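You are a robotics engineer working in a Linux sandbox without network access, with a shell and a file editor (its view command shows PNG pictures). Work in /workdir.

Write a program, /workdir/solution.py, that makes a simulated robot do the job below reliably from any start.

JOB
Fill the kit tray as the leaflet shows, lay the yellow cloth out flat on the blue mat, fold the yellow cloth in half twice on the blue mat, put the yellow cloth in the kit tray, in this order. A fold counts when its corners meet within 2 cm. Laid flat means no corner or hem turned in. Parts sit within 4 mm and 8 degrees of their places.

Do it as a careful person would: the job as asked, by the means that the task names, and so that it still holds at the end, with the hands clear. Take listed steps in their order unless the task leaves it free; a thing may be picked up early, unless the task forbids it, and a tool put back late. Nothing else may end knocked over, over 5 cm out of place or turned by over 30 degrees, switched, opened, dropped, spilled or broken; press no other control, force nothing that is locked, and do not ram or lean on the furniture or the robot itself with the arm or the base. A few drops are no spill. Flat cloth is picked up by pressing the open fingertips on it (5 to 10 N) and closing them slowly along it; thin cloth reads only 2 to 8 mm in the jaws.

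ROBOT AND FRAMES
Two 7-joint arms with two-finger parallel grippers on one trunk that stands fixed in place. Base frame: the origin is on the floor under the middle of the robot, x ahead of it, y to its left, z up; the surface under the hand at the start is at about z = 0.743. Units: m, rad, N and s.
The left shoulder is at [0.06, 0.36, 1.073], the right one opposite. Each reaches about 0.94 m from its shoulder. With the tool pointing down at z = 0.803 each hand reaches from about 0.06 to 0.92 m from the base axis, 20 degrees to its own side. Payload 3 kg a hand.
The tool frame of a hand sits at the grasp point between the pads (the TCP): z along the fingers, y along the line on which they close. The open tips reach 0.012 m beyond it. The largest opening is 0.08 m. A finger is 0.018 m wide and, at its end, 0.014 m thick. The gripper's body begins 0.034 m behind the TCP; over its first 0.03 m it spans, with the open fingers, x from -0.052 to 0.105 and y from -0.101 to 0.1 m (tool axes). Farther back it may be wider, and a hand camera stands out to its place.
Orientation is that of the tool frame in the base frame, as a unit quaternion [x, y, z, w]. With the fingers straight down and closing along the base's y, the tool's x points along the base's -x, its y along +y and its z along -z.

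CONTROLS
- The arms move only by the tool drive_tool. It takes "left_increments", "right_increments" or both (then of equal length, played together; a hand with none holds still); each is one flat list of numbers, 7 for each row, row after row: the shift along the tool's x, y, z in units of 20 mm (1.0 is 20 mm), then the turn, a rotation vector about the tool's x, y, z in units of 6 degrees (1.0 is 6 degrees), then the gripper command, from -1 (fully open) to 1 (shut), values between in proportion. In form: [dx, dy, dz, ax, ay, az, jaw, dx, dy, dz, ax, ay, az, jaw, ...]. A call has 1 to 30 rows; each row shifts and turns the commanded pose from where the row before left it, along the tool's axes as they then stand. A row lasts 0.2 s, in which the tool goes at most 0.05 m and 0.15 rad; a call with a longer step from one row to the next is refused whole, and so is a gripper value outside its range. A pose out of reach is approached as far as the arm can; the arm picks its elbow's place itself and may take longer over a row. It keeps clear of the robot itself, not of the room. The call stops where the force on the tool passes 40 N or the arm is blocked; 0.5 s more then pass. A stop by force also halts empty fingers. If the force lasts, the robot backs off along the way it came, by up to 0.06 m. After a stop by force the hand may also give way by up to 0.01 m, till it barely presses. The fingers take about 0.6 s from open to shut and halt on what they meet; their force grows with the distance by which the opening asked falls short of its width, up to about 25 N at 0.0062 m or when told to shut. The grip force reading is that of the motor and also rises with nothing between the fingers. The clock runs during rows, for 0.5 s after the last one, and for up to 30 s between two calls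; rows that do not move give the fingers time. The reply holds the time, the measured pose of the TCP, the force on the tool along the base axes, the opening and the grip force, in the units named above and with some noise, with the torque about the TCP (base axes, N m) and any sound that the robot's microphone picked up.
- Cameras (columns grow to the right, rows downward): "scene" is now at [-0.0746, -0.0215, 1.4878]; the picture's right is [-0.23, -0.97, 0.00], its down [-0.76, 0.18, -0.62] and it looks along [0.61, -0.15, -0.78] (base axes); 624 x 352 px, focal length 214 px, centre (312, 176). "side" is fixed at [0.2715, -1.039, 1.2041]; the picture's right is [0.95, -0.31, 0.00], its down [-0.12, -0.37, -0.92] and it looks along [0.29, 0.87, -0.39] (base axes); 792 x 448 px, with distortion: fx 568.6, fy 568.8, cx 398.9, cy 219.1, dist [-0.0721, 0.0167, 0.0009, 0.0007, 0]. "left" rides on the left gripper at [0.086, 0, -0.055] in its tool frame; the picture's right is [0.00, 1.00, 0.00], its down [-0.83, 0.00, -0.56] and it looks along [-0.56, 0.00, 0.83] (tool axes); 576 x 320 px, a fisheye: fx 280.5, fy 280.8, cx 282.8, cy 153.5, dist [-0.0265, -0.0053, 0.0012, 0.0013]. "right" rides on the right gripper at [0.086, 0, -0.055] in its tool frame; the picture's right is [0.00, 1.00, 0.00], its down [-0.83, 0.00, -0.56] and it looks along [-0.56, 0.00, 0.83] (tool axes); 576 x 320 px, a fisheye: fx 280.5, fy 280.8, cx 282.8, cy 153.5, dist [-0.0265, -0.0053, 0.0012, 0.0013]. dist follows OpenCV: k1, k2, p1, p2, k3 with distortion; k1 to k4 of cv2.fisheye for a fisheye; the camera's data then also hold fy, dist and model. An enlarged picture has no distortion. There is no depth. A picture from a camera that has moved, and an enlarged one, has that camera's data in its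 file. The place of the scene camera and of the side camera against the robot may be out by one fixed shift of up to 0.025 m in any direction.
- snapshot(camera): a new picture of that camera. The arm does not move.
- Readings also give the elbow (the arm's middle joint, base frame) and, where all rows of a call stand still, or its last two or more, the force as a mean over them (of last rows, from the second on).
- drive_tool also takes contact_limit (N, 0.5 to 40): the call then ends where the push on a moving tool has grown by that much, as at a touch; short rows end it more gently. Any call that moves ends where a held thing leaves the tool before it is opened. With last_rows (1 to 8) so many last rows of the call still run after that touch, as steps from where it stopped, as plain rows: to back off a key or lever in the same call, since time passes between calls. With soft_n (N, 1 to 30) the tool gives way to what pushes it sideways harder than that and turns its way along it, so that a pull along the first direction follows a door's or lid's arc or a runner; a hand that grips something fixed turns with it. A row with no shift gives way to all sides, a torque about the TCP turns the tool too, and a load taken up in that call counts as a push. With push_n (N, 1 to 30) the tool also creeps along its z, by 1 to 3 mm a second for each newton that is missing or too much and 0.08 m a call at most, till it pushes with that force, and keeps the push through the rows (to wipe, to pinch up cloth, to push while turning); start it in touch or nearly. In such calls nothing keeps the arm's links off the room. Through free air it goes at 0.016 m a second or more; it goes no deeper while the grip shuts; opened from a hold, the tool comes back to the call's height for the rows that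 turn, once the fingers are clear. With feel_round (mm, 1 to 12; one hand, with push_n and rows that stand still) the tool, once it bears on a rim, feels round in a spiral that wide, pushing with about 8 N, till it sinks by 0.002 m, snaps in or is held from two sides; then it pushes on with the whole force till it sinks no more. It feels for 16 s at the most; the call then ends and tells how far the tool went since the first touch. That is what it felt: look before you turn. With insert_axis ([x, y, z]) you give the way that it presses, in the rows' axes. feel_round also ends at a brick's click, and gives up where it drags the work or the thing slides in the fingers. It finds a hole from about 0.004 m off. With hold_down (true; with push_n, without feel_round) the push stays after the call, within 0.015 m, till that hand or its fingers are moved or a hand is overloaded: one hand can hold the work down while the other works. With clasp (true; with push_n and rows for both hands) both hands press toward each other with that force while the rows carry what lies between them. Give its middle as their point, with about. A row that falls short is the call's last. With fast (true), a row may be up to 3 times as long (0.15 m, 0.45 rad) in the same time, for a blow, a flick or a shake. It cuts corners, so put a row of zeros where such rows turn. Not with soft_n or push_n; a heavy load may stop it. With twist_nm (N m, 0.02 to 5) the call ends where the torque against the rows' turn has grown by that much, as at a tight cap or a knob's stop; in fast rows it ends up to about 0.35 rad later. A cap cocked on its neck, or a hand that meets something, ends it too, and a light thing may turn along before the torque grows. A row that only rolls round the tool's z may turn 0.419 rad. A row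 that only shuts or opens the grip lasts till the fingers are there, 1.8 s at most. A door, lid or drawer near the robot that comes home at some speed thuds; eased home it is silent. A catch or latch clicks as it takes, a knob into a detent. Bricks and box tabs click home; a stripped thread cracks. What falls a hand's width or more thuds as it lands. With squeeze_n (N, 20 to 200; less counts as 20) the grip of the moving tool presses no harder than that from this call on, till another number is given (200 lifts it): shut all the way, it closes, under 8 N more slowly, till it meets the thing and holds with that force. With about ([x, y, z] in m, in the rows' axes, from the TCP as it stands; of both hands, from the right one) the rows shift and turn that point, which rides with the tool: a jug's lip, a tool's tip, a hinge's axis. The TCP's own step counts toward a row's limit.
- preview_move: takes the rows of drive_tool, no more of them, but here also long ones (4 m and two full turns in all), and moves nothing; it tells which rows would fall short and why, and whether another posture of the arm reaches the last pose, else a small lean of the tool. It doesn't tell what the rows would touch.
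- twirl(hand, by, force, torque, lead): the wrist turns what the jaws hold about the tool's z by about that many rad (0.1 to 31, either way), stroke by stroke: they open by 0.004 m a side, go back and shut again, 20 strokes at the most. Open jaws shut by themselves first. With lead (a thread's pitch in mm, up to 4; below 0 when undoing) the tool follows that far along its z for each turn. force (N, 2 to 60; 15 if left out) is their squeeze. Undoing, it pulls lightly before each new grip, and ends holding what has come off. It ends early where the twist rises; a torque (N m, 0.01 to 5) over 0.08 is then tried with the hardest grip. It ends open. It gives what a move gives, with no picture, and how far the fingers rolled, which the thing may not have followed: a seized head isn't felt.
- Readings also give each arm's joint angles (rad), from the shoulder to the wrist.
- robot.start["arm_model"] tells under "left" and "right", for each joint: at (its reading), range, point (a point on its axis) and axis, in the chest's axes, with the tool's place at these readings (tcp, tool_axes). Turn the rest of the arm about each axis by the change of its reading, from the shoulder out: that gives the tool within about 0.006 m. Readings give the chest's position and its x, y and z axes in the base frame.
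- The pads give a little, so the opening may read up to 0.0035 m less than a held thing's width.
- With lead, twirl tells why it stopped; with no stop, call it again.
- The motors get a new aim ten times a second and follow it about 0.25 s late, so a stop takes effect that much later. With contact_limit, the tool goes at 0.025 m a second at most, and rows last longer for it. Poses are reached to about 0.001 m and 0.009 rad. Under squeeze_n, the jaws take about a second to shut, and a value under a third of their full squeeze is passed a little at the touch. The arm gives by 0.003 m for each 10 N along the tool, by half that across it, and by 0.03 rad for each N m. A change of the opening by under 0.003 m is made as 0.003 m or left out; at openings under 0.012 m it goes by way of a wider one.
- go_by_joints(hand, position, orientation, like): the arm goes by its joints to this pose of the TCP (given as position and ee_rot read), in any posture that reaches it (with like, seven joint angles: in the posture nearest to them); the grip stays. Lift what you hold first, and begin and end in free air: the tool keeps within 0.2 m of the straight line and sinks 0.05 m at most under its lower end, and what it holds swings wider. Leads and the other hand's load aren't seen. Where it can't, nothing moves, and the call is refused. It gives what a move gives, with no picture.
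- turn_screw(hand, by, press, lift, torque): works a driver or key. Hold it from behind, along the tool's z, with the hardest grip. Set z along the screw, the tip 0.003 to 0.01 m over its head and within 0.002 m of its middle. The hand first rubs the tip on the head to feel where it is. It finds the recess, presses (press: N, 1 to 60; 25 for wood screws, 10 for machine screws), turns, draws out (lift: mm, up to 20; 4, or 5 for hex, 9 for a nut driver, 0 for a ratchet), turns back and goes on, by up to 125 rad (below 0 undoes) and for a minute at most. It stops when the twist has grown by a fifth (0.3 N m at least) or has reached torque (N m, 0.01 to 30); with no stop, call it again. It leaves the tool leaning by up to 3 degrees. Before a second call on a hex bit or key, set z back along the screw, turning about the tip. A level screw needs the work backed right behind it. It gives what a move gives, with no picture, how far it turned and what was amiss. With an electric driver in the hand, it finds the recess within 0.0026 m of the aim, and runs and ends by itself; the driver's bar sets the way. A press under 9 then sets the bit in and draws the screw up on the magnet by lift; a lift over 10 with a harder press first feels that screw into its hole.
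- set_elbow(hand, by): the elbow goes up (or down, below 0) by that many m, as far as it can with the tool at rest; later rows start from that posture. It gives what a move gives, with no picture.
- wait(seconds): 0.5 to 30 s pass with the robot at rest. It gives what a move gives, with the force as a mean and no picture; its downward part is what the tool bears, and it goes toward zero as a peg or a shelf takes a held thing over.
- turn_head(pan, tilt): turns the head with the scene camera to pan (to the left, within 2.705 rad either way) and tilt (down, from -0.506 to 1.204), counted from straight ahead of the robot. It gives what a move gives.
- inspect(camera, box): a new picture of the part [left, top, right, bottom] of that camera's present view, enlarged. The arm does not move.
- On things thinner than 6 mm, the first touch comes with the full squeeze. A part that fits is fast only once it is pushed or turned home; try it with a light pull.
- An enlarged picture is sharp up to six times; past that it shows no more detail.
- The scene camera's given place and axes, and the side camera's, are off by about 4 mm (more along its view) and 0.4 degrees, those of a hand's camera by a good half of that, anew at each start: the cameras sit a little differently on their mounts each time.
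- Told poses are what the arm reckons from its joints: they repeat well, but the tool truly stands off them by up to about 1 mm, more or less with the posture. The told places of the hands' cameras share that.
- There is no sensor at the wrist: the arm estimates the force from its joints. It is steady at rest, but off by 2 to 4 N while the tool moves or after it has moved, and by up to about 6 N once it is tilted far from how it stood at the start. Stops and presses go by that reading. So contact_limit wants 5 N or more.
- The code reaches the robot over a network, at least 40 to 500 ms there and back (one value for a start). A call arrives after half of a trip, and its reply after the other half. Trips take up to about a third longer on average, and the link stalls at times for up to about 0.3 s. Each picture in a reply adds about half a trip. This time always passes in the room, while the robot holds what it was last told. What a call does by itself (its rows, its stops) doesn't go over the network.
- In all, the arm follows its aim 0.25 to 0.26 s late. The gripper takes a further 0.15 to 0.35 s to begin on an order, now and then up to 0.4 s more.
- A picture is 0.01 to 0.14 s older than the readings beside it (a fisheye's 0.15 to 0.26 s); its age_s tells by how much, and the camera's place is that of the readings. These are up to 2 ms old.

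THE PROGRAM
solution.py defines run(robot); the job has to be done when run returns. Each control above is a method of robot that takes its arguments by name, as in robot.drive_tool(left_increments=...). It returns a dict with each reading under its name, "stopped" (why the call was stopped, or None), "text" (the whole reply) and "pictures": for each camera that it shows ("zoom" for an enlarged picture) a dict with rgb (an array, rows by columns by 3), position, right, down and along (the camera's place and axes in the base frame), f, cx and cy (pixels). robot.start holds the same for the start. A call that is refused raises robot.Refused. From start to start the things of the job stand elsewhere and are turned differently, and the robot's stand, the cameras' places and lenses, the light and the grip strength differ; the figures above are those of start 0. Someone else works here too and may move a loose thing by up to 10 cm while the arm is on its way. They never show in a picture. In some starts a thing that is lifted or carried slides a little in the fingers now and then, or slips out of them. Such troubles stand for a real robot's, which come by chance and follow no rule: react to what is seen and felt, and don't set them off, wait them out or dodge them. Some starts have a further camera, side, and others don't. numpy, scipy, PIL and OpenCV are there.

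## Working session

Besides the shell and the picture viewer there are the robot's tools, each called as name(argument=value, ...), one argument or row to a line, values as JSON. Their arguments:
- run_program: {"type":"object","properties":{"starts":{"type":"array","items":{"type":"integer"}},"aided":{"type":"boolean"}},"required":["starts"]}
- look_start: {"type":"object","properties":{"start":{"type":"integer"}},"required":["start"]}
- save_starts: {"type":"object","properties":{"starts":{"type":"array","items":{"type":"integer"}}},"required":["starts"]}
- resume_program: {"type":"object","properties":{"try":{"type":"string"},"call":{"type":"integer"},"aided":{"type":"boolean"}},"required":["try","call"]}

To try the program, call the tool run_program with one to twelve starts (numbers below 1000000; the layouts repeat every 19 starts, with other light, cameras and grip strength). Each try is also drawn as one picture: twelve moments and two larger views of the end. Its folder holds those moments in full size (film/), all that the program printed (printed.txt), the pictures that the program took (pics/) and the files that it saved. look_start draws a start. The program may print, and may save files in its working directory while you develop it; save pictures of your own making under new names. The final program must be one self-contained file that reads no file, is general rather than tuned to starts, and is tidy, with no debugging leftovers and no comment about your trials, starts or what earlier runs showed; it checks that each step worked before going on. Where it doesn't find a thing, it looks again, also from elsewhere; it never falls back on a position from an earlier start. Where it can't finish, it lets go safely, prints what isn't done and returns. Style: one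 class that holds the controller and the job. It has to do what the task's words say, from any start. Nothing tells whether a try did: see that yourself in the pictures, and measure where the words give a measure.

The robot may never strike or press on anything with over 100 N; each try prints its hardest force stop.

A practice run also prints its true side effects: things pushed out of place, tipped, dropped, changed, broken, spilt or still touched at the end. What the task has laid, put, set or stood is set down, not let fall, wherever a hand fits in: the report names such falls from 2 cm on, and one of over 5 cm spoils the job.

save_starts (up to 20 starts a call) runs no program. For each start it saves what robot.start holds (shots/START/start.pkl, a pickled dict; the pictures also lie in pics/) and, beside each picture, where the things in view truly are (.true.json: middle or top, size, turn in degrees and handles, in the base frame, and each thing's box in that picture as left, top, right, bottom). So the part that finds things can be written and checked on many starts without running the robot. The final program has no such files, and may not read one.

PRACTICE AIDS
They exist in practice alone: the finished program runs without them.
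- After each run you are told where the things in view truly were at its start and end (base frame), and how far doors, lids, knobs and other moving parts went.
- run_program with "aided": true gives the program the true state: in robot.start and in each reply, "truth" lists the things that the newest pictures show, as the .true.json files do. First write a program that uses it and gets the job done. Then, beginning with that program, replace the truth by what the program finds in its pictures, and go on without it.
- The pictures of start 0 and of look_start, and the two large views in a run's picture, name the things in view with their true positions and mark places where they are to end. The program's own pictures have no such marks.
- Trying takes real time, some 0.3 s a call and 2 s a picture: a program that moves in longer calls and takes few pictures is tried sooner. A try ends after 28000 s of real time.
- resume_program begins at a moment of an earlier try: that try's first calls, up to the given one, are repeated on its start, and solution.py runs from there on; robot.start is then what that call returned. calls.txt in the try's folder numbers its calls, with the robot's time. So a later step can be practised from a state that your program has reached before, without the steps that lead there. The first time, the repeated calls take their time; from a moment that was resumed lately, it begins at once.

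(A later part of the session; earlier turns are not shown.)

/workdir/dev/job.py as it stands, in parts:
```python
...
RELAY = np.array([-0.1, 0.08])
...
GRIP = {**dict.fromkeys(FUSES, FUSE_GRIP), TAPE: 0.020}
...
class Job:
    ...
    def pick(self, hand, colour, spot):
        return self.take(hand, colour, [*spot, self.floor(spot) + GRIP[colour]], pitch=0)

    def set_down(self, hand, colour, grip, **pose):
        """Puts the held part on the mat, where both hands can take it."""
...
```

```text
t955 r2053 c383 is_folded ([[ 0.567 -0.043] share 0.25] 2) -> True w 0.1492 l 0.1517 full 0.976 miss [3. 4. 3. 1.] sides [146. 143. 146. 143.] diag [203. 206.]
t976 r2099 c389 take_ridge ([ 0.627 -0.068] 67.9153 0.0050) -> True [0.0304, 0.0038]
t984 r2142 c392 drape ((right) [ 0.589 -0.465] [ 0. -1.] -67.9153 ((0.1900 0.0680 0) (0.1200 0.0680 0) (0.0500 0.0520 0) (0.0100 0.0180 0) (0 0.0080 0))) -> True [0.0304, 0.0037]
t988 r2157 c394 stow ([[ 0.567 -0.043] share 0.25]) -> None 
t1008 r2202 c404 pat ([[ 0.593 -0.402] share 0.25] -90.0000) -> None 
t1018 r2213 c411 is_folded ([[ 0.593 -0.401] share 0.25] 2 0.0040) -> True w 0.1523 l 0.1529 full 0.964 miss [3. 2. 0. 6.] sides [144. 149. 145. 147.] diag [207. 207.]
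t1018 r2213 c411 fold_and_stow ([[ 0.626 -0.086] share 0.96]) -> True 
t1026 r2224 c416 is_seated (yellow) -> True 
t1029 r2226 c418 is_seated (blue) -> True 
t1032 r2229 c420 is_seated (red) -> True 
t1034 r2233 c422 is_seated (green) -> True 
t1038 r2237 c424 is_seated (purple) -> True 
t1038 r2237 c424 check_kit () -> None

start 135: the program ran to its end; ended at 1757 s after 821 calls; force stops 0; side effects: none; picture: runs/161_start135/film.png
truly, at the start (base frame, m): green service fuse middle [0.355, 0.205, 0.765], turned 42.0 degrees; red service fuse middle [0.437, 0.375, 0.765], turned 46.0 degrees; blue service fuse middle [0.3, 0.24, 0.765], turned -159.0 degrees; yellow service fuse middle [0.318, 0.287, 0.765], turned 104.0 degrees; purple tape roll middle [0.479, 0.291, 0.749], turned -55.0 degrees; yellow cloth middle [0.579, 0.257, 0.757], its own corners [[0.621, 0.357, 0.741], [0.572, 0.292, 0.74], [0.484, 0.179, 0.744], [0.62, 0.239, 0.743]], 20% lying open; blue mat top [0.51, -0.02, 0.743], turned -90.0 degrees; kit tray top [0.44, -0.365, 0.744], turned -90.0 degrees; kit tray middle [0.48, -0.365, 0.76], turned -90.0 degrees
truly, at the end (base frame, m): green service fuse middle [0.591, -0.277, 0.769], turned 49.0 degrees; red service fuse middle [0.59, -0.311, 0.769], turned 67.0 degrees; blue service fuse middle [0.589, -0.345, 0.769], turned -177.0 degrees; yellow service fuse middle [0.59, -0.379, 0.769], turned 146.0 degrees; purple tape roll middle [0.589, -0.436, 0.771], turned -36.0 degrees; yellow cloth middle [0.442, -0.353, 0.747], its own corners [[0.377, -0.279, 0.749], [0.38, -0.281, 0.745], [0.382, -0.278, 0.747], [0.379, -0.277, 0.746]], 26% lying open; blue mat top [0.51, -0.02, 0.743], turned -90.0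 degrees; kit tray top [0.44, -0.365, 0.744], turned -90.0 degrees; kit tray middle [0.48, -0.365, 0.76], turned -90.0 degrees
 0.058] [0.616 0.788] 56.0173) -> True [0.002, 0.002]
t1578 r3677 c721 first_fold ([[ 0.527 -0.009] share 0.93]) -> None 
t1585 r3684 c726 is_folded ([[0.514 0.012] share 0.47] 1) -> True w 0.1477 l 0.2950 full 0.979 miss [2. 5. 3. 2.] sides [288. 141. 289. 141.] diag [321. 321.]
t1604 r3736 c732 pinch (left 0.0180) -> True [0.0023, 0.0601]
t1607 r3747 c735 see_arch ([ 0.475 -0.039] [ 0.786 -0.618]) -> (0.0236 0.0280 0.0075) 
t1630 r3839 c741 drape ((left right) [ 0.539 -0.017] [ 0.786 -0.618] 0 ((0.2500 0.1650 0) (0.2500 0.1300 1) (0.1000 0.0800 1) (0.0500 0.0400 1) (0.0180 0.0180 0.8000) (0 0.0080 0))) -> True [0.0023, 0.0031]
t1640 r3870 c748 second_fold ([[0.514 0.012] share 0.47]) -> None 
t1650 r3876 c755 is_folded ([[0.498 0.007] share 0.24] 2 0.0400) -> True w 0.1472 l 0.1500 full 0.959 miss [6. 1. 1. 3.] sides [139. 144. 141. 142.] diag [198. 203.]
t1664 r3896 c758 take_ridge ([ 0.549 -0.028] 57.1514 0.0050) -> True [0.0304, 0.0047]
t1672 r3924 c761 drape ((right) [ 0.539 -0.017] [ 0.84  -0.542] 0 ((0.2500 0.1650 0) (0.2500 0.1300 1) (0.1000 0.0800 1) (0.0500 0.0400 1) (0.0180 0.0180 0.8000) (0 0.0080 0))) -> True [0.0304, 0.0047]
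t1677 r3936 c765 level ([[0.498 0.007] share 0.24]) -> None 
t1682 r3939 c769 is_folded ([[0.493 0.014] share 0.24] 2 0.0300) -> True w 0.1491 l 0.1502 full 0.962 miss [6. 1. 1. 5.] sides [141. 142. 142. 142.] diag [199. 202.]
t1691 r3958 c772 pat ([[0.493 0.014] share 0.24]) -> None 
t1696 r3965 c776 is_folded ([[0.493 0.013] share 0.24] 2) -> True w 0.1496 l 0.1499 full 0.961 miss [6. 0. 1. 5.] sides [142. 142. 142. 142.] diag [200. 202.]
t1714 r3984 c782 take_ridge ([ 0.546 -0.021] 57.3661 0.0050) -> True [0.0304, 0.0043]
t1720 r4004 c785 drape ((right) [ 0.44  -0.417] [ 0. -1.] -57.3661 ((0.1900 0.0680 0) (0.1200 0.0680 0) (0.0500 0.0520 0) (0.0100 0.0180 0) (0 0.0080 0))) -> True [0.0304, 0.0039]
t1723 r4009 c787 stow ([[0.493 0.013] share 0.24]) -> None 
t1738 r4026 c797 pat ([[ 0.445 -0.356] share 0.24] -90.0000) -> None 
t1744 r4031 c804 is_folded ([[ 0.445 -0.356] share 0.24] 2 0.0040) -> True w 0.1507 l 0.1531 full 0.953 miss [ 3. -1.  4.  4.] sides [144. 146. 144. 143.] diag [206. 203.]
t1744 r4031 c804 fold_and_stow ([[ 0.527 -0.009] share 0.93]) -> True 
t1748 r4036 c809 is_seated (yellow) -> True 
t1750 r4038 c811 is_seated (blue) -> True 
t1751 r4041 c813 is_seated (red) -> True 
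t1753 r4043 c815 is_seated (green) -> True 
t1755 r4046 c817 is_seated (purple) -> True 
t1755 r4046 c817 check_kit () -> None

start 136: the program ran to its end; ended at 887 s after 440 calls; force stops 1, the hardest at 40 N; side effects: none; picture: runs/161_start136/film.png
truly, at the start (base frame, m): green service fuse middle [0.536, 0.388, 0.765], turned -107.0 degrees; red service fuse middle [0.542, 0.439, 0.765], turned 121.0 degrees; blue service fuse middle [0.452, 0.457, 0.765], turned 46.0 degrees; yellow service fuse middle [0.427, 0.223, 0.765], turned 49.0 degrees; purple tape roll middle [0.519, 0.29, 0.749], turned 51.0 degrees; yellow cloth middle [0.706, 0.253, 0.758], its own corners [[0.742, 0.346, 0.741], [0.7, 0.27, 0.741], [0.62, 0.17, 0.744], [0.647, 0.289, 0.741]], 24% lying open; blue mat top [0.61, -0.02, 0.743], turned -90.0 degrees; kit tray top [0.54, -0.365, 0.744], turned -90.0 degrees; kit tray middle [0.58, -0.365, 0.76], turned -90.0 degrees
truly, at the end (base frame, m): green service fuse middle [0.69, -0.278, 0.769], turned -79.0 degrees; red service fuse middle [0.691, -0.312, 0.769], turned 148.0 degrees; blue service fuse middle [0.69, -0.347, 0.769], turned 73.0 degrees; yellow service fuse middle [0.69, -0.379, 0.769], turned 61.0 degrees; purple tape roll middle [0.691, -0.436, 0.771], turned 62.0 degrees; yellow cloth middle [0.541, -0.354, 0.747], its own corners [[0.47, -0.281, 0.746], [0.475, -0.287, 0.745], [0.472, -0.284, 0.75], [0.478, -0.279, 0.753]], 27% lying open; blue mat top [0.61, -0.02, 0.743], turned -90.0 degrees; kit tray top [0.54, -0.365, 0.744], turned -90.0 degrees; kit tray middle [0.58, -0.365, 0.76], turned -90.0 degrees
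37 drape ((left right) [0.65  0.054] [0.616 0.788] 53.4170) -> True [0.002, 0.002]
t700 r1660 c340 first_fold ([[ 0.599 -0.018] share 0.94]) -> None 
t710 r1668 c345 is_folded ([[0.619 0.009] share 0.47] 1) -> True w 0.1495 l 0.2943 full 0.968 miss [6. 2. 1. 0.] sides [288. 139. 286. 144.] diag [319. 322.]
t728 r1719 c351 pinch (left 0.0180) -> True [0.0025, 0.0599]
t731 r1733 c354 see_arch ([ 0.581 -0.044] [ 0.797 -0.604]) -> (0.0300 0.0100 0.0015) 
t749 r1811 c360 drape ((left right) [ 0.62 -0.02] [ 0.797 -0.604] 0 ((0.2500 0.1650 0) (0.2500 0.1300 1) (0.1000 0.0800 1) (0.0500 0.0400 1) (0.0180 0.0180 0.8000) (0 0.0080 0))) -> True [0.0025, 0.0031]
t761 r1864 c367 second_fold ([[0.619 0.009] share 0.47]) -> None 
t771 r1876 c374 is_folded ([[ 0.587 -0.004] share 0.24] 2 0.0400) -> True w 0.1491 l 0.1513 full 0.965 miss [3. 4. 3. 3.] sides [140. 142. 143. 145.] diag [201. 202.]
t785 r1914 c377 take_ridge ([ 0.644 -0.032] 64.5455 0.0050) -> True [0.0295, 0.0032]
t796 r1968 c380 drape ((right) [ 0.62 -0.02] [ 0.903 -0.43 ] 0 ((0.2500 0.1650 0) (0.2500 0.1300 1) (0.1000 0.0800 1) (0.0500 0.0400 1) (0.0180 0.0180 0.8000) (0 0.0080 0))) -> True [0.0295, 0.0032]
t801 r1989 c384 level ([[ 0.587 -0.004] share 0.24]) -> None 
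t805 r1996 c388 is_folded ([[0.571 0.005] share 0.25] 2 0.0300) -> True w 0.1503 l 0.1538 full 0.960 miss [6. 5. 4. 4.] sides [143. 141. 143. 144.] diag [204. 200.]
t815 r2030 c391 pat ([[0.571 0.005] share 0.25]) -> None 
t821 r2037 c395 is_folded ([[0.571 0.005] share 0.25] 2) -> True w 0.1502 l 0.1543 full 0.960 miss [6. 5. 3. 4.] sides [145. 139. 143. 145.] diag [204. 200.]
t839 r2076 c401 take_ridge ([ 0.63  -0.022] 64.3450 0.0050) -> True [0.0295, 0.0032]
t845 r2108 c404 drape ((right) [ 0.54  -0.418] [ 0. -1.] -64.3450 ((0.1900 0.0680 0) (0.1200 0.0680 0) (0.0500 0.0520 0) (0.0100 0.0180 0) (0 0.0080 0))) -> True [0.0295, 0.0032]
t849 r2118 c406 stow ([[0.571 0.005] share 0.25]) -> None 
t864 r2148 c416 pat ([[ 0.545 -0.356] share 0.25] -90.0000) -> None 
t871 r2156 c423 is_folded ([[ 0.545 -0.356] share 0.25] 2 0.0040) -> True w 0.1524 l 0.1533 full 0.963 miss [5. 1. 4. 4.] sides [146. 147. 148. 141.] diag [205. 205.]
t871 r2156 c423 fold_and_stow ([[ 0.599 -0.018] share 0.94]) -> True 
t876 r2163 c428 is_seated (yellow) -> True 
t878 r2166 c430 is_seated (blue) -> True 
t879 r2168 c432 is_seated (red) -> True 
t881 r2171 c434 is_seated (green) -> True 
t884 r2174 c436 is_seated (purple) -> True 
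t884 r2174 c436 check_kit () -> None

start 137: the program ran to its end; ended at 2335 s after 988 calls; force stops 0; side effects: none; picture: runs/161_start137/film.png
truly, at the start (base frame, m): green service fuse middle [0.476, 0.241, 0.765], turned 13.0 degrees; red service fuse middle [0.479, 0.124, 0.765], turned -175.0 degrees; blue service fuse middle [0.371, 0.134, 0.765], turned -141.0 degrees; yellow service fuse middle [0.616, 0.153, 0.765], turned -145.0 degrees; purple tape roll middle [0.58, 0.245, 0.749], turned 30.0 degrees; yellow cloth middle [0.765, 0.214, 0.761], its own corners [[0.796, 0.308, 0.741], [0.751, 0.226, 0.741], [0.685, 0.103, 0.741], [0.701, 0.255, 0.741]], 24% lying open; blue mat top [0.61, -0.12, 0.743], turned -90.0 degrees; kit tray top [0.54, -0.465, 0.744], turned -90.0 degrees; kit tray middle [0.58, -0.465, 0.76], turned -90.0 degrees
truly, at the end (base frame, m): green service fuse middle [0.689, -0.377, 0.769], turned 11.0 degrees; red service fuse middle [0.689, -0.41, 0.769], turned -164.0 degrees; blue service fuse middle [0.689, -0.445, 0.769], turned -101.0 degrees; yellow service fuse middle [0.689, -0.478, 0.769], turned -107.0 degrees; purple tape roll middle [0.689, -0.537, 0.771], turned 65.0 degrees; yellow cloth middle [0.619, -0.107, 0.746], its own corners [[0.469, 0.021, 0.744], [0.511, -0.208, 0.744], [0.777, -0.218, 0.756], [0.741, 0.005, 0.759]], 87% lying open; blue mat top [0.61, -0.12, 0.743], turned -90.0 degrees; kit tray top [0.54, -0.465, 0.744], turned -90.0 degrees; kit tray middle [0.58, -0.465, 0.76], turned -90.0 degrees
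are 0.94] 0.6667) -> True w 0.2966 l 0.2980 full 0.961 miss [1. 3. 1. 1.] sides [286. 292. 293. 290.] diag [406. 415.]
t1938 r4163 c825 lay_flat () -> [[ 0.605 -0.096] share 0.94] 
t1956 r4187 c829 pinch (left/right 0.0180) -> True [0.0021, 0.0019]
t1963 r4204 c831 drape ((left right) [ 0.65  -0.045] [0.616 0.788] 51.6249) -> True [0.0021, 0.0019]
t1972 r4219 c834 first_fold ([[ 0.605 -0.096] share 0.94]) -> None 
t1980 r4224 c839 is_folded ([[ 0.626 -0.082] share 0.47] 1) -> True w 0.1483 l 0.2978 full 0.961 miss [5. 3. 6. 1.] sides [291. 130. 291. 145.] diag [319. 324.]
t2002 r4252 c845 pinch (left 0.0180) -> True [0.0021, 0.06]
t2005 r4261 c848 see_arch ([ 0.595 -0.135] [ 0.846 -0.533]) -> (0.0014 0.0020 0.0445) 
t2007 r4266 c850 see_arch ([ 0.599 -0.129] [ 0.846 -0.533]) -> (0.0011 0.0070 0.0420) 
t2009 r4270 c852 see_arch ([ 0.603 -0.123] [ 0.846 -0.533]) -> (0.0040 0.0220 0.0202) 
t2010 r4275 c854 see_arch ([ 0.607 -0.117] [ 0.846 -0.533]) -> (0.0089 0.0170 0.0190) 
t2012 r4280 c856 see_arch ([ 0.612 -0.108] [ 0.846 -0.533]) -> (0.0124 0.0150 0.0200) 
t2014 r4284 c858 see_arch ([ 0.619 -0.098] [ 0.846 -0.533]) -> (0.0174 0.0120 0.0205) 
t2014 r4284 c858 second_fold ([[ 0.626 -0.082] share 0.47]) -> None 
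t2040 r4310 c871 stretch ([[ 0.657 -0.031] share 0.41]) -> None 
t2053 r4318 c880 fold_and_stow ([[ 0.605 -0.096] share 0.94]) -> False 
The folds did not hold; the cloth is laid out again.
t2055 r4320 c883 is_flat ([[ 0.661 -0.03 ] share 0.47] 0.0000) -> False w 0.1492 l 0.3019 full 0.946 miss [4. 5. 4. 3.] sides [293. 132. 291. 145.] diag [321. 324.]
t2072 r4345 c888 pinch (left) -> True [0.0018, 0.08]
t2081 r4379 c891 trail () -> True 
t2106 r4438 c901 pinch (left) -> True [0.0016, 0.08]
t2113 r4462 c904 trail () -> True 
t2138 r4511 c914 pinch (left) -> True [0.0021, 0.08]
t2145 r4532 c917 trail () -> True 
t2170 r4580 c927 pinch (left) -> True [0.0019, 0.08]
t2177 r4608 c930 trail () -> True 
t2206 r4688 c940 pinch (left) -> True [0.0019, 0.08]
t2213 r4711 c943 trail () -> True 
t2235 r4760 c953 pinch (left) -> True [0.0022, 0.08]
t2243 r4786 c956 trail () -> True 
t2247 r4800 c959 take_corner ([[ 0.661 -0.03 ] share 0.47]) -> [[0.532 0.245] share 0.41] 
t2265 r4884 c963 pinch (right) -> True [0.0021, 0.0029]
t2304 r5002 c978 pinch (right) -> True [0.0021, 0.0024]
t2327 r5063 c985 unfold ([[ 0.661 -0.03 ] share 0.47]) -> True 
Not done: lay out, fold and stow the cloth; check the tray (time ran out before the cloth lay flat and kept its folds).
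```

```bash
cd /workdir; cat dev/job.py dev/cloth.py dev/top.py > final_safe.py; head -30 runs/161_start128/printed.txt; grep -n "def " dev/job.py | sed -n 25,80p; sed -n '/def stand_up/,/def insert/p' dev/job.py; sed -n '/def advance/,/def fill_tray/p' dev/job.py; sed -n 64,88p runs/161_start128/calls.txt | cut -c1-220; ls runs/161_start128/pics | sed -n 20,50p | tr '\n' ' '
```

```text
STOP 29 stopped in row 3 (right hand): the held thing left the tool; the comma
t58 r90 c29 insert (yellow) -> False 
t58 r90 c29 advance (yellow) -> False 
t105 r153 c50 put_aside (right green) -> None 
t105 r153 c50 advance (yellow) -> False 
t140 r200 c65 lay_ready (right yellow [0.301 0.141] 320) -> None 
t140 r200 c65 advance (yellow) -> False 
t156 r220 c75 stand_up (yellow [ 0.351 -0.106] 90) -> None 
t156 r220 c75 advance (yellow) -> False 
t181 r255 c87 stand_up (yellow [ 0.352 -0.106] 90) -> None 
t181 r255 c87 advance (yellow) -> False 
t208 r295 c101 stand_up (yellow [ 0.352 -0.107] 90) -> None 
t208 r295 c101 advance (yellow) -> False 
t236 r338 c115 stand_up (yellow [ 0.352 -0.106] 90) -> None 
t236 r338 c115 advance (yellow) -> False 
t260 r374 c127 stand_up (yellow [ 0.352 -0.107] 90) -> None 
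t260 r374 c127 advance (yellow) -> False 
t286 r416 c139 stand_up (yellow [ 0.352 -0.106] 90) -> None 
t286 r416 c139 advance (yellow) -> False 
t314 r456 c153 stand_up (yellow [ 0.352 -0.106] 90) -> None 
t314 r456 c153 advance (yellow) -> False 
t340 r495 c165 stand_up (yellow [ 0.352 -0.106] 90) -> None 
t340 r495 c165 advance (yellow) -> False 
t364 r531 c177 stand_up (yellow [ 0.352 -0.106] 90) -> None 
t364 r531 c177 advance (yellow) -> False 
t391 r570 c190 stand_up (yellow [ 0.352 -0.106] 90) -> None 
t391 r570 c190 advance (yellow) -> False 
t418 r609 c204 stand_up (yellow [ 0.352 -0.107] 90) -> None 
t418 r609 c204 advance (yellow) -> False 
t443 r648 c216 stand_up (yellow [ 0.352 -0.106] 90) -> None 
258:    def tint(rgb, colour):
269:    def ring_mean(layer, cell, inner, outer):
279:    def peak(score, grid):
288:    def rectangle(self, picture, colour, z, sides):
300:    def fuse_score(self, picture, colour, grid, floor):
312:    def lying_fuse(self, picture, colour, grid, floor, free=True):
323:            def mean(layer, start, end, inner, outer):
335:    def tape_score(self, picture, grid, floor):
341:    def part_score(self, picture, colour, grid, floor):
346:    def seat_score(self, picture, colour, grid):
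358:    def steepest(hand, spot, near, far):
362:    def overview(self, hand, spot, box=None, distance=0.47):
372:    def close_look(self, hand, point, yaw, pitch, **jaws):
381:    def find_rectangle(self, colour, z, sides, spots):
397:    def find_mat(self):
402:    def find_tray(self):
411:    def calibrate(self, hand, point, score, yaw):
423:    def find_seats(self):
439:    def find_parts(self, hand, spot, wanted):
457:    def floor(self, spot):
465:    def use(self, hand):
471:    def fill_tray(self):
478:    def advance(self, colour):
503:    def put_aside(self, hand, colour):
509:    def search(self, colour):
522:    def free_yaw(self, hand, colour):
529:        def room(yaw):
540:    def locate(self, hand, colour):
564:    def holds(self, hand, colour):
573:    def let_go(self, hand, jaws):
577:    def take(self, hand, colour, at, **pose):
590:    def pick(self, hand, colour, spot):
593:    def set_down(self, hand, colour, grip, **pose):
604:    def lay_ready(self, hand, colour, middle, direction):
611:    def stand_up(self, colour, middle, direction):
616:    def insert(self, colour):
645:    def lower_fuse(self, seat):
653:    def lower_tape(self, seat):
659:    def is_seated(self, colour):
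    def stand_up(self, colour, middle, direction):
        """Grips a fallen fuse with the hand leaning over its tip, and leans the hand the other way."""
        if self.take('right', colour, [*middle + 0.009 * self.heading(direction), MAT + 0.017], yaw=direction, pitch=-42):
            self.set_down('right', colour, 0.037, pitch=35)

    def insert(self, colour):
    def advance(self, colour):
        """Takes the part one step toward its seat, and tells whether it now sits there."""
        if not self.search(colour):
            self.mistaken.clear()
            return False
        hand = 'right' if np.linalg.norm(self.parts[colour] - SHOULDER['right']) < 0.74 else 'left'
        self.use(hand)
        spot, direction = self.locate(hand, colour)
        if spot is None:
            return False
        if direction is not None:
            neighbours = [other for other, place in self.parts.items() if np.linalg.norm(place - spot) < 0.045]
            if neighbours:
                self.parts[colour] = spot
                self.put_aside(hand, neighbours[0])
            elif hand == 'right' and np.linalg.norm(spot - self.mat - RELAY) < 0.08 and 55 < direction < 125:
                self.stand_up(colour, spot, direction)
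            else:
                self.lay_ready(hand, colour, spot, direction)
        elif self.pick(hand, colour, spot):
            if hand == 'right':
                return self.insert(colour) and self.is_seated(colour)
            self.set_down(hand, colour, GRIP[colour])
        return False

    def put_aside(self, hand, colour):
        """Takes a part that stands in the way to the mat."""
        spot, direction = self.locate(hand, colour)
        if spot is not None and direction is None and self.pick(hand, colour, spot):
            self.set_down(hand, colour, GRIP[colour])

    def search(self, colour):
        """Looks for a part where it was last, then over the whole table."""
        spots = [self.mat + offset for offset in ((-0.08, 0.36), (0, 0), (0, -0.35), (0.1, 0.45), (-0.18, 0.2))]
        if colour in self.last_seen:
            spots.insert(0, self.last_seen[colour])
        for spot in spots:
            if colour not in self.parts:
                spot = np.clip(spot, [0.35, -0.55], [0.7, self.mat[1] + 0.5])
                hand = 'left' if spot[1] > self.mat[1] + 0.15 else 'right'
                self.use(hand)
                self.find_parts(hand, spot, colour)
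        return colour in self.parts

    def free_yaw(self, hand, colour):
        """The turn of the hand that keeps the open fingers farthest from the part's neighbours."""
        spot = self.parts[colour]
        others = [place for c, place in self.parts.items() if c not in (colour, TAPE)]
        cloth = self.cloth_cells[np.linalg.norm(self.cloth_cells - spot, axis=1) > 0.018]
        best = self.angle(spot - SHOULDER[hand]) + (0 if hand == 'left' else 20)

        def room(yaw):
            fingers = spot + np.outer([-0.045, -0.03, 0.03, 0.045], self.heading(yaw + 90))
            gaps = [np.linalg.norm(fingers - place, axis=1).min() - FUSE_RADIUS for place in others]
            if len(cloth):
                gaps.append(np.linalg.norm(fingers[:, None] - cloth, axis=2).min() + 0.005)
            if self.floor(spot) == TRAY_FLOOR:
                gaps.append((np.array(TRAY_SIDES) / 2 - np.abs(fingers - self.tray)).min())
            return min(gaps + [0.035]) - 1e-5 * abs(yaw - best)

        return max(best + np.arange(-90, 90, 10), key=room)

    def locate(self, hand, colour):
        """Looks at the part from just above: its place or None, and for a fallen fuse its tip's direction."""
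        yaw = self.free_yaw(hand, colour)
        spot = self.last_seen[colour] = self.parts.pop(colour)
        for _ in range(3):
            floor = self.floor(spot)
            height = TAPE_HEIGHT if colour == TAPE else FUSE_HEIGHT
            picture = self.close_look(hand, [*spot, floor + height], yaw, 0, jaws=0.08)
            grid = self.grid(spot, 0.06, 0.0005)
            seen, score = self.peak(self.part_score(picture, colour, grid, floor), grid)
            if score < 0.85 and colour != TAPE:
                picture = self.close_look(hand, [*spot, floor + 0.03], yaw, self.steepest(hand, spot, 0.64, 0.8))
                middle, fit, direction = self.lying_fuse(picture, colour, self.grid(spot, 0.06, 0.001), floor)
                seen, score = self.peak(self.part_score(picture, colour, grid, floor), grid)
                if fit > max(score, 0.5):
                    return middle, direction
            if score < 0.45:
                break
            if np.linalg.norm(seen - spot) < 0.015:
                return seen, None
            spot = seen
        self.mistaken.setdefault(colour, []).append(spot)
        return None, None

    def holds(self, hand, colour):
        """Whether the part is in the jaws; if not, the place is noted for the search."""
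        diameter = 2 * (TAPE_RADIUS if colour == TAPE else FUSE_RADIUS)
        if self.opening[hand] == 0 and diameter - 0.006 < self.width(hand) < diameter + 0.004:
            return True
        self.last_seen[colour] = self.position(hand)[:2]
        self.mistaken.clear()
        return False

    def let_go(self, hand, jaws):
        self.move({hand: dict(jaws=jaws)}, rest=1)
        self.move({hand: self.raised(hand, 0.86)}, step=0.02)

    def take(self, hand, colour, at, **pose):
        """Comes down on a part, grips it and lifts it."""
        jaws = 0.08 if colour == TAPE else 0.044
        if (self.reach(hand, at=np.add(at, [0, 0, 0.042]), jaws=jaws, **pose)
                and self.move({hand: dict(at=at)}, step=0.005, contact_limit=9)):
            self.move({hand: dict(jaws=0.0)}, rest=2)
        if self.holds(hand, colour):
            self.move({hand: self.raised(hand, at[2] + CARRY - TABLE)}, step=0.02)
        if self.holds(hand, colour):
            return True
        self.let_go(hand, jaws)
        return False

    def pick(self, hand, colour, spot):
        return self.take(hand, colour, [*spot, self.floor(spot) + GRIP[colour]], pitch=0)

    def set_down(self, hand, colour, grip, **pose):
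        """Puts the held part on the mat, where both hands can take it."""
        spots = [self.mat + RELAY + offset for offset in ((0, 0), (0, -0.07), (0.06, -0.03))]
        spot = max(spots, key=lambda s: min([0.09] + [np.linalg.norm(s - p) for p in self.parts.values()]))
        self.move({hand: dict(at=[*spot, CARRY + grip], **pose)}, step=CARRY_STEP)
        if self.holds(hand, colour):
            self.move({hand: dict(at=[*spot, MAT + grip + 0.02])})
            self.move({hand: dict(at=[*spot, MAT + grip - 0.003])}, step=0.003, contact_limit=6)
            self.parts[colour] = spot
        self.let_go(hand, 0.08 if colour == TAPE else 0.044)

    def lay_ready(self, hand, colour, middle, direction):
        """Lays a fallen fuse on the mat with its tip to the left, ready to be stood up."""
        turn = self.nearest(90 - direction, 0, 360)
        yaw = self.nearest(direction, EASY_YAW[hand] - turn / 2)
        if self.take(hand, colour, [*middle, self.floor(middle) + 0.015], yaw=yaw, pitch=0):
            self.set_down(hand, colour, 0.015, yaw=yaw + turn)

    def stand_up(self, colour, middle, direction):
        """Grips a fallen fuse with the hand leaning over its tip, and leans the hand the other way."""
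        if self.take('right', colour, [*middle + 0.009 * self.heading(direction), MAT + 0.017], yaw=direction, pitch=-42):
            self.set_down('right', colour, 0.037, pitch=35)

    def insert(self, colour):
        """Carries the held part to the rack and puts it in its ring or over the post."""
        hand, tape, grip = 'right', colour == TAPE, GRIP[colour]
        self.move({hand: dict(at=[*self.mat + [0, -0.1], CARRY + grip], yaw=90)}, step=CARRY_STEP)
        for _ in range(3):
            if not self.holds(hand, colour):
                return False
            seat = self.seats[colour]
            picture = self.close_look(hand, [*seat + [0, 0.02], POST if tape else RACK], 90, STRAIGHT_DOWN)
            if not self.holds(hand, colour):
                return False
            grid = self.grid(seat, 0.015, 0.0005)
            seat, score = self.peak(self.seat_score(picture, colour, grid), grid)
            if score < 0.3:
                self.set_down(hand, colour, grip)
                self.find_seats()
                return False
            self.seats[colour] = seat
            self.move({hand: dict(at=[*seat, RACK + grip + 0.04], pitch=0)})
            if not self.holds(hand, colour):
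                return False
            if self.lower_tape(seat) if tape else self.lower_fuse(seat):
                self.let_go(hand, 0.066 if tape else 0.032)
                self.last_seen[colour] = seat
                return True
            self.move({hand: self.raised(hand, 0.84)}, step=0.02)
        self.set_down(hand, colour, grip)
        return False

    def lower_fuse(self, seat):
        hand, home = 'right', TRAY_FLOOR + FUSE_GRIP
        self.reach(hand, at=[*seat, home + 0.035])
        self.move({hand: dict(at=[*seat, home - 0.002])}, step=0.003, contact_limit=6)
        if self.position(hand)[2] > home + 0.011:
            self.move({hand: {}, 'rows': 10}, push_n=9, feel_round=5)
        return self.position(hand)[2] < home + 0.012

    def lower_tape(self, seat):
        hand, lowest = 'right', RIM + TIPS + 0.0015
        self.reach(hand, at=[*seat, lowest + 0.02])
        self.move({hand: dict(at=[*seat, lowest])}, step=0.003, contact_limit=6)
        return self.position(hand)[2] < lowest + 0.002

    def is_seated(self, colour):
        floor, height = (RACK, TAPE_HEIGHT) if colour == TAPE else (TRAY_FLOOR, FUSE_HEIGHT)
        seat = self.seats[colour]
        picture = self.close_look('right', [*seat, floor + height], 0, 0, jaws=0.08)
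        grid = self.grid(seat, 0.03, 0.0005)
        spot, score = self.peak(self.part_score(picture, colour, grid, floor), grid)
        return score > 0.35 and np.linalg.norm(spot - seat) < 0.009
64 137.8 s drive_tool
65 139.8 s drive_tool
66 142.1 s drive_tool
67 142.5 s inspect
68 145.2 s drive_tool
69 145.6 s inspect
70 148.3 s drive_tool
71 149.6 s drive_tool
72 150.7 s drive_tool
73 152.7 s drive_tool
74 154.0 s drive_tool
75 155.8 s drive_tool
76 157.4 s drive_tool
77 160.7 s go_by_joints
78 161.8 s drive_tool
79 162.2 s inspect
80 170.5 s drive_tool
81 170.9 s inspect
82 173.7 s drive_tool
83 174.1 s inspect
84 176.3 s drive_tool
85 178.2 s drive_tool
86 179.5 s drive_tool
87 181.3 s drive_tool
88 182.9 s drive_tool
020_zoom.png 026_zoom.json 026_zoom.png 030_zoom.json 030_zoom.png 043_zoom.json 043_zoom.png 049_zoom.json 049_zoom.png 051_zoom.json 051_zoom.png 054_zoom.json 054_zoom.png 069_zoom.json 069_zoom.png 071_zoom.json 071_zoom.png 088_zoom.json 088_zoom.png 090_zoom.json 090_zoom.png 102_zoom.json 102_zoom.png 105_zoom.json 105_zoom.png 107_zoom.json 107_zoom.png 116_zoom.json 116_zoom.png 119_zoom.json 119_zoom.png 
```

View /workdir/runs/161_start128/film.png

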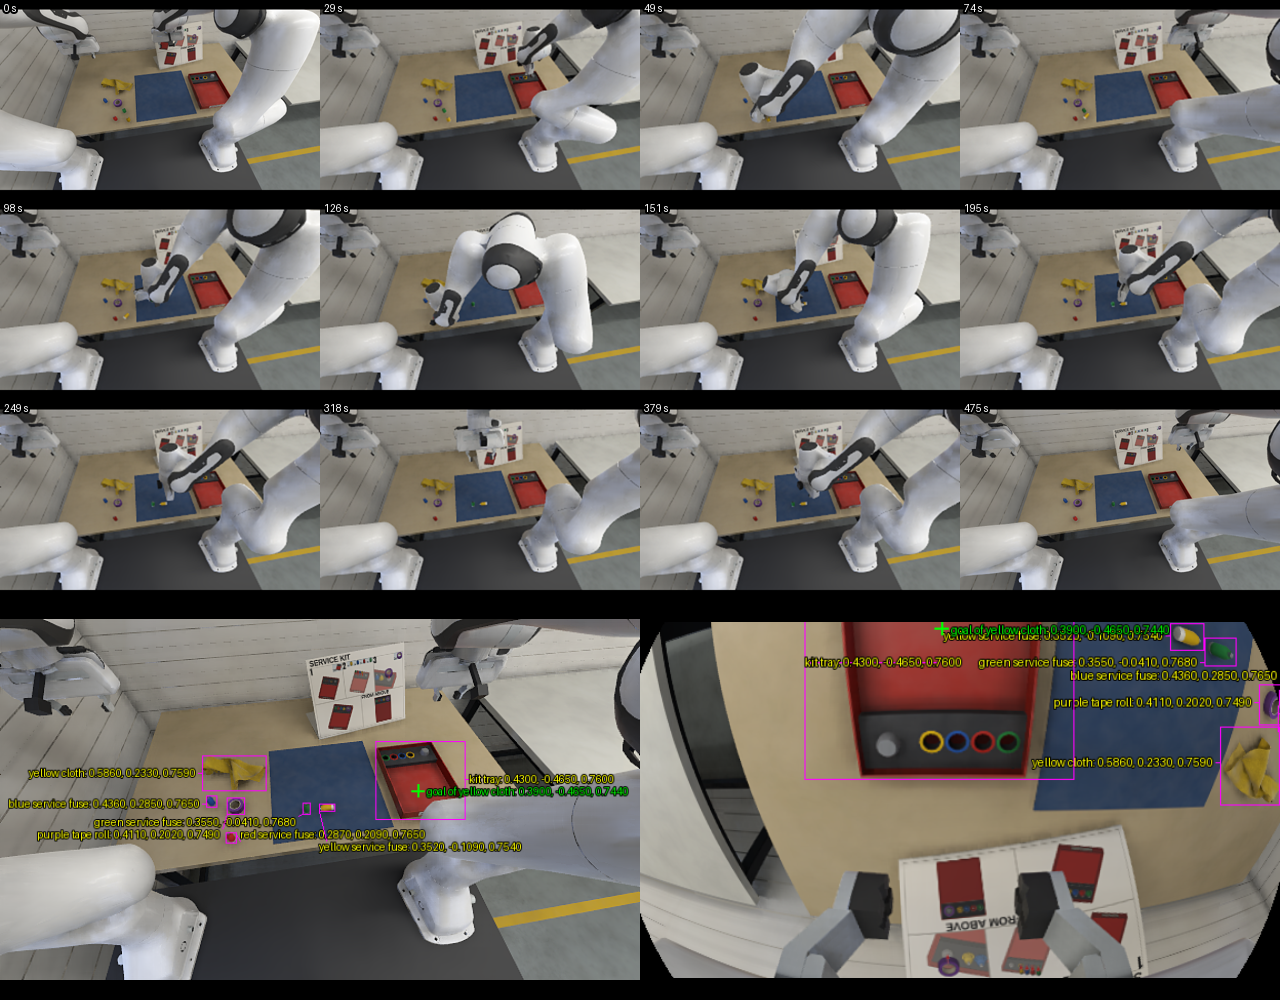

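```bash
cd /workdir; sed -n '/def take_corner/,/def unfold/p' dev/cloth.py; sed -n '/def trail/,/def take_corner/p' dev/cloth.py | head -40; sed -n '/def is_folded/,/def fold_and_stow/p' dev/cloth.py | head -40; sed -n '/def fold_and_stow/,$p' dev/cloth.py; for s in 126 127 129 130 131 132 133 134 135 136 137; do echo == $s; grep -E "fill_tray|lay_flat|fold_and_stow" runs/161_start$s/printed.txt | cut -c1-100; done
```

```text
    def take_corner(self, outline):
        """Hangs the cloth by one tip after the other till its length shows that the left hand has a corner."""
        askew = sum(np.abs(self.bend(outline, span)[1] - np.sqrt(0.5)) for span in (4, 12, 40))
        i = int(np.argmax(np.linalg.norm(outline - outline.mean(axis=0), axis=1) - askew + 9 * self.clear('left', outline)))
        for needed, inset in ((0.31, 0.027), (0.305, 0.027), (0.3, 0.027), (0.29, 0.048), (0.29, 0.027), (0.27, 0.027)):
            if not self.holds_cloth('left'):
                self.use('left')
                if not self.pinch_edge('left', outline, i, inset):
                    return None
            if not self.trail():
                return None
            outline = self.see_cloth(offset=(self.position('left')[0], 0.06) - self.mat)
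            i, reach = self.far_tip(outline)
            if reach[i] > needed:
                return outline
            self.release('left')
        return None

    def unfold(self, outline):
    def trail(self):
        """Lets the cloth hang from the left hand and lays it out at full length, to the left."""
        self.use('left')
        y = max(self.mat[1] - 0.15, -0.17)
        x = np.clip(self.mat[0] - 0.03, 0.46, self.farthest('left', y, TOUCH + TRAIL[0][1]))
        self.move({'left': self.raised('left', 0.95)}, step=0.05)
        return self.swing([{'left': dict(at=[x, y + along, TOUCH + rise], yaw=-90)} for along, rise in TRAIL])

    def lay(self, end, apart, length, direction=90, way=1):
        """Lays down what hangs by this length between the hands, so that they arrive at the end."""
        forward = way * self.heading(direction - 90)
        return self.swing([self.pair(end - back * length * forward, apart, TOUCH + max(rise * length, 0.009), direction)
                           for back, rise in SWING])

    def spread(self, end, widest, length=0.29, way=1):
        """Lets the cloth hang between both hands, as taut as it gets up to the widest, and lays it down along x."""
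        top = TOUCH + length
        far = min(self.farthest('left', end[1] + widest / 2, top), self.farthest('right', end[1] - widest / 2, top))
        end = np.array([min(end[0], far + 0.03 if way > 0 else far - length), end[1]])
        start, apart = end - [way * SWING[0][0] * length, 0], min(self.apart(), widest)
        left = self.aim['left'][0][:2]
        direction = self.nearest(self.angle(left - self.aim['right'][0][:2]), 90, 360)
        rise = [self.pair(left - self.apart() / 2 * self.heading(turn), self.apart(), z, turn)
                for turn, z in zip(np.linspace(direction, min(direction, 105), 4), (0.78, 0.81, 0.85, 0.9))]
        if not self.move(*rise, self.pair(start, apart, top)):
            return False
        taut = not self.move(self.pair(start, widest, top), step=0.003, rest=1, contact_limit=5)
        return self.holds_cloth(*HANDS) and self.lay(end, self.apart() - 0.012 * taut, length, way=way)

    # ------------------------------------------------------------------ laying the cloth flat

    def fetch(self, outline):
        """Brings the cloth from the tray, or from beside it, to the middle of the mat."""
        spots = np.vstack([outline[::5] + share * (outline.mean(axis=0) - outline[::5]) for share in (0.25, 0.6, 0.9)])
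        in_tray = np.abs(spots - self.tray - [CLOTH_PLACE, 0]).max(axis=1) < 0.055
        spots = spots[in_tray | self.clear('right', spots)]
        if not len(spots):
            raise LookupError('the cloth lies where no hand can pinch it')
        self.use('right')
        if self.pinch({'right': (spots[np.argmax(spots[:, 1])], 0, PLEAT)}):
    def is_folded(self, outline, folds, slack=0.0):
        """Whether the outline is that of the cloth after so many folds with corners that meet."""
        width, length = sorted(cv2.minAreaRect(np.float32(outline))[1])
        full = self.share(outline) * SIDE ** 2 / (width * length)
        if folds == 1:
            return 0.145 < width < 0.155 and 0.29 < length < 0.3035 and full > 0.945
        return width > 0.143 and length < 0.156 + slack and full > 0.948 - slack

    def leaning(self, hand, angle, forward):
        """The roll that leans the hand's wrist forward by the angle."""
        return -angle * np.sign(self.heading(self.aim[hand][1][0] + 90) @ forward)

    def drape(self, hands, end, forward, turn, path=DRAPE):
        """Lifts the cloth by its fold till it hangs free, turns it, and draws it down so that it trails behind.

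        Where the path asks for it, the wrists lean forward on the way down, so that the lowest layer does not tuck under.
        """
        start = {hand: (self.aim[hand][0][:2], self.aim[hand][1][0]) for hand in hands}
        middle = np.mean([spot for spot, _ in start.values()], axis=0)

        def leg(place, rise, lean=0.0, share=1.0):
            return {hand: dict(at=[*place + np.linalg.norm(spot - middle) * self.heading(self.angle(spot - middle) + share * turn),
                                   TOUCH + rise], yaw=yaw + share * turn, roll=self.leaning(hand, lean, forward))
                    for hand, (spot, yaw) in start.items()}

        first, top = end - path[0][0] * forward, path[0][1]
        self.move(*[leg(middle + share * (first - middle), top, 0, share) for share in np.linspace(0, 1, 4)], step=0.03, rest=2)
        if not self.holds_cloth(*hands):
            return False
        for angle in (25, 19, 12, 0):
            legs = [leg(end - back * forward, rise, lean * angle) for back, rise, lean in path[1:]]
            if path is not LEANING or self.in_reach(*legs):
                break
        if not self.move(*legs, step=0.03) and not self.state['stopped']:
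            self.move(legs[-1], step=0.02)
        return self.holds_cloth(*hands)

    def first_fold(self, outline):
        """Pinches the flat cloth along its middle line with both hands, so that its halves come to hang face to face."""
        near_right, far_right, far_left, near_left = self.square(outline)[0]
    def fold_and_stow(self, outline):
        """Takes the flat cloth through both folds into the tray, and tells whether it lies there as it should."""
        outline = self.fold(outline)
        for _ in range(3):
            if outline is None or not (self.on_mat(outline) and self.is_folded(outline, 2)):
                return False
            self.stow(outline)
            self.put_down()
            outline, inside = self.see_stowed()
            if inside:
                self.pat(outline, self.tray_turn - 90)
                outline, inside = self.see_stowed()
                return inside and self.is_folded(outline, 2, 0.004)
        return False

    def pack_cloth(self):
        """Starts again from the flat cloth till it lies folded in the tray."""
        while not self.fold_and_stow(self.lay_flat()):
            print('The folds did not hold; the cloth is laid out again.')
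== 126
t287 r496 c174 fill_tray () -> None 
t731 r1774 c363 lay_flat () -> [[ 0.631 -0.059] share 0.93] 
t769 r1877 c377 fold_and_stow ([[ 0.631 -0.059] share 0.93]) -> False 
== 127
t342 r537 c189 fill_tray () -> None 
t1190 r2742 c522 lay_flat () -> [[ 0.572 -0.1  ] share 0.95] 
t1361 r3140 c586 fold_and_stow ([[ 0.572 -0.1  ] share 0.95]) -> False 
t1774 r3921 c752 lay_flat () -> [[ 0.574 -0.079] share 0.95] 
t1812 r3992 c766 fold_and_stow ([[ 0.574 -0.079] share 0.95]) -> False 
== 129
t417 r676 c255 fill_tray () -> None 
t666 r1446 c359 lay_flat () -> [[ 0.612 -0.012] share 0.94] 
t785 r1792 c408 fold_and_stow ([[ 0.612 -0.012] share 0.94]) -> False 
t1419 r3326 c672 lay_flat () -> [[ 0.659 -0.033] share 0.92] 
t1465 r3403 c688 fold_and_stow ([[ 0.659 -0.033] share 0.92]) -> False 
t1962 r4234 c888 lay_flat () -> [[ 0.607 -0.012] share 0.93] 
t2074 r4436 c933 fold_and_stow ([[ 0.607 -0.012] share 0.93]) -> False 
== 130
t303 r471 c174 fill_tray () -> None 
t915 r2226 c424 lay_flat () -> [[ 0.582 -0.043] share 0.95] 
t957 r2324 c438 fold_and_stow ([[ 0.582 -0.043] share 0.95]) -> False 
t1474 r3442 c646 lay_flat () -> [[ 0.596 -0.027] share 0.93] 
t1516 r3524 c660 fold_and_stow ([[ 0.596 -0.027] share 0.93]) -> False 
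t2044 r4505 c872 lay_flat () -> [[ 0.612 -0.029] share 0.93] 
t2272 r5079 c968 fold_and_stow ([[ 0.612 -0.029] share 0.93]) -> True 
== 131
t785 r1138 c406 fill_tray () -> None 
t1245 r2339 c584 lay_flat () -> [[ 0.473 -0.128] share 0.95] 
t1371 r2712 c631 fold_and_stow ([[ 0.473 -0.128] share 0.95]) -> False 
t1879 r3519 c830 lay_flat () -> [[ 0.491 -0.124] share 0.96] 
t2113 r3950 c923 fold_and_stow ([[ 0.491 -0.124] share 0.96]) -> True 
== 132
t317 r540 c177 fill_tray () -> None 
== 133
t270 r421 c150 fill_tray () -> None 
t547 r1224 c259 lay_flat () -> [[ 0.616 -0.136] share 0.93] 
t595 r1318 c273 fold_and_stow ([[ 0.616 -0.136] share 0.93]) -> False 
t1001 r2336 c431 lay_flat () -> [[ 0.614 -0.14 ] share 0.95] 
t1251 r2992 c528 fold_and_stow ([[ 0.614 -0.14 ] share 0.95]) -> True 
== 134
t398 r599 c188 fill_tray () -> None 
t769 r1509 c319 lay_flat () -> [[ 0.626 -0.086] share 0.96] 
t1018 r2213 c411 fold_and_stow ([[ 0.626 -0.086] share 0.96]) -> True 
== 135
t226 r376 c139 fill_tray () -> None 
t724 r1817 c356 lay_flat () -> [[ 0.54  -0.024] share 0.92] 
t766 r1945 c370 fold_and_stow ([[ 0.54  -0.024] share 0.92]) -> False 
t1535 r3580 c712 lay_flat () -> [[ 0.527 -0.009] share 0.93] 
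t1744 r4031 c804 fold_and_stow ([[ 0.527 -0.009] share 0.93]) -> True 
== 136
t301 r488 c177 fill_tray () -> None 
t673 r1584 c331 lay_flat () -> [[ 0.599 -0.018] share 0.94] 
t871 r2156 c423 fold_and_stow ([[ 0.599 -0.018] share 0.94]) -> True 
== 137
t277 r443 c154 fill_tray () -> None 
t514 r1305 c246 lay_flat () -> [[ 0.593 -0.125] share 0.95] 
t565 r1415 c262 fold_and_stow ([[ 0.593 -0.125] share 0.95]) -> False 
t1293 r3191 c565 lay_flat () -> [[ 0.607 -0.116] share 0.93] 
t1337 r3251 c579 fold_and_stow ([[ 0.607 -0.116] share 0.93]) -> False 
t1938 r4163 c825 lay_flat () -> [[ 0.605 -0.096] share 0.94] 
t2053 r4318 c880 fold_and_stow ([[ 0.605 -0.096] share 0.94]) -> False 
```

```bash
cd /workdir; cp dev/job.py dev/job_161.py; python3 - <<'E'
s=open('dev/job.py').read()
def rep(a,b):
    global s
    assert s.count(a)==1,(a,s.count(a)); s=s.replace(a,b)
rep("""            neighbours = [other for other, place in self.parts.items() if np.linalg.norm(place - spot) < 0.045]
""","""            ready = hand == 'right' and np.linalg.norm(spot - self.mat - RELAY) < 0.08 and 55 < direction < 125
            room = 0.12 if ready else 0.045
            neighbours = [other for other, place in self.parts.items() if np.linalg.norm(place - spot) < room]
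""")
rep("""            elif hand == 'right' and np.linalg.norm(spot - self.mat - RELAY) < 0.08 and 55 < direction < 125:
""","""            elif ready:
""")
rep('''        """Takes a part that stands in the way to the mat."""''','''        """Takes a part that stands in the way to the mat, clear of the place where fuses are stood up."""''')
rep("""        if spot is not None and direction is None and self.pick(hand, colour, spot):
            self.set_down(hand, colour, GRIP[colour])
""","""        if spot is not None and direction is None and self.pick(hand, colour, spot):
            self.set_down(hand, colour, GRIP[colour], ((0.15, -0.03), (0.15, -0.09), (0.15, 0.03)))
""")
rep("def set_down(self, hand, colour, grip, **pose):","def set_down(self, hand, colour, grip, offsets=((0, 0), (0, -0.07), (0.06, -0.03)), **pose):")
rep("for offset in ((0, 0), (0, -0.07), (0.06, -0.03))]","for offset in offsets]")
open('dev/job.py','w').write(s)
E
grep -n "^RELAY" dev/job.py; sed -n '/def fill_tray/,/def advance/p' dev/job.py; sed -n '/def find_tray/,/def calibrate/p' dev/job.py; sed -n '/def stow/,/def fold(/p' dev/cloth.py | head -50
sed 's/> 5500/> 400/' dev/log.py > dev/log_short.py; cat dev/job.py dev/cloth.py dev/top.py dev/log_short.py > solution.py; python3 -m py_compile solution.py
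```

```text
43:RELAY = np.array([-0.1, 0.08])
    def fill_tray(self):
        self.find_seats()
        for colour in PARTS:
            if not any(self.advance(colour) for _ in range(16)):
                raise LookupError(f'the {colour} part could not be put in its place')
            self.seated.append(colour)

    def advance(self, colour):
    def find_tray(self):
        first = self.mat + [0, -0.35] if self.tray is None else self.tray
        spots = np.array([first, (0.55, -0.4), (0.45, -0.55), (0.6, -0.25)])
        tray, turn = self.find_rectangle('red', RIM, TRAY_SIDES, spots)
        if self.seats and (np.linalg.norm(tray - self.tray) > 0.006 or abs(turn - self.tray_turn) > 2):
            axes = np.stack([self.heading(turn - self.tray_turn), self.heading(turn - self.tray_turn + 90)])
            self.seats = {colour: tray + (seat - self.tray) @ axes for colour, seat in self.seats.items()}
        self.tray, self.tray_turn = tray, turn

    def calibrate(self, hand, point, score, yaw):
    def stow(self, outline):
        """Takes the folded cloth by its last fold and draws it over the rim into the tray."""
        self.find_tray()
        yaw, forward = self.take_packet(outline), self.heading(self.tray_turn - 90)
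        if yaw is None:
            return
        end = self.tray + CLOTH_PLACE * self.heading(self.tray_turn) + 0.052 * forward
        if self.drape(['right'], end, forward, self.tray_turn - yaw, OVER_RIM):
            self.move({'right': dict(jaws=0.04)}, {'right': dict(at=[*end + 0.007 * forward, TOUCH + 0.008])}, step=0.005)
            self.move({'right': self.raised('right', 0.85)}, step=0.02)

    def in_tray(self, points):
        """The points' offsets from the middle of the tray's free part, ahead and to the left."""
        axes = np.stack([self.heading(self.tray_turn), self.heading(self.tray_turn + 90)], 1)
        return (points - self.tray) @ axes - [CLOTH_PLACE, 0]

    def after(self, step, outline):
        """Does a step on the cloth, lets go of it and gives its new outline."""
        step(outline)
        self.put_down()
        return self.find_cloth()

    def fold(self, outline):
```

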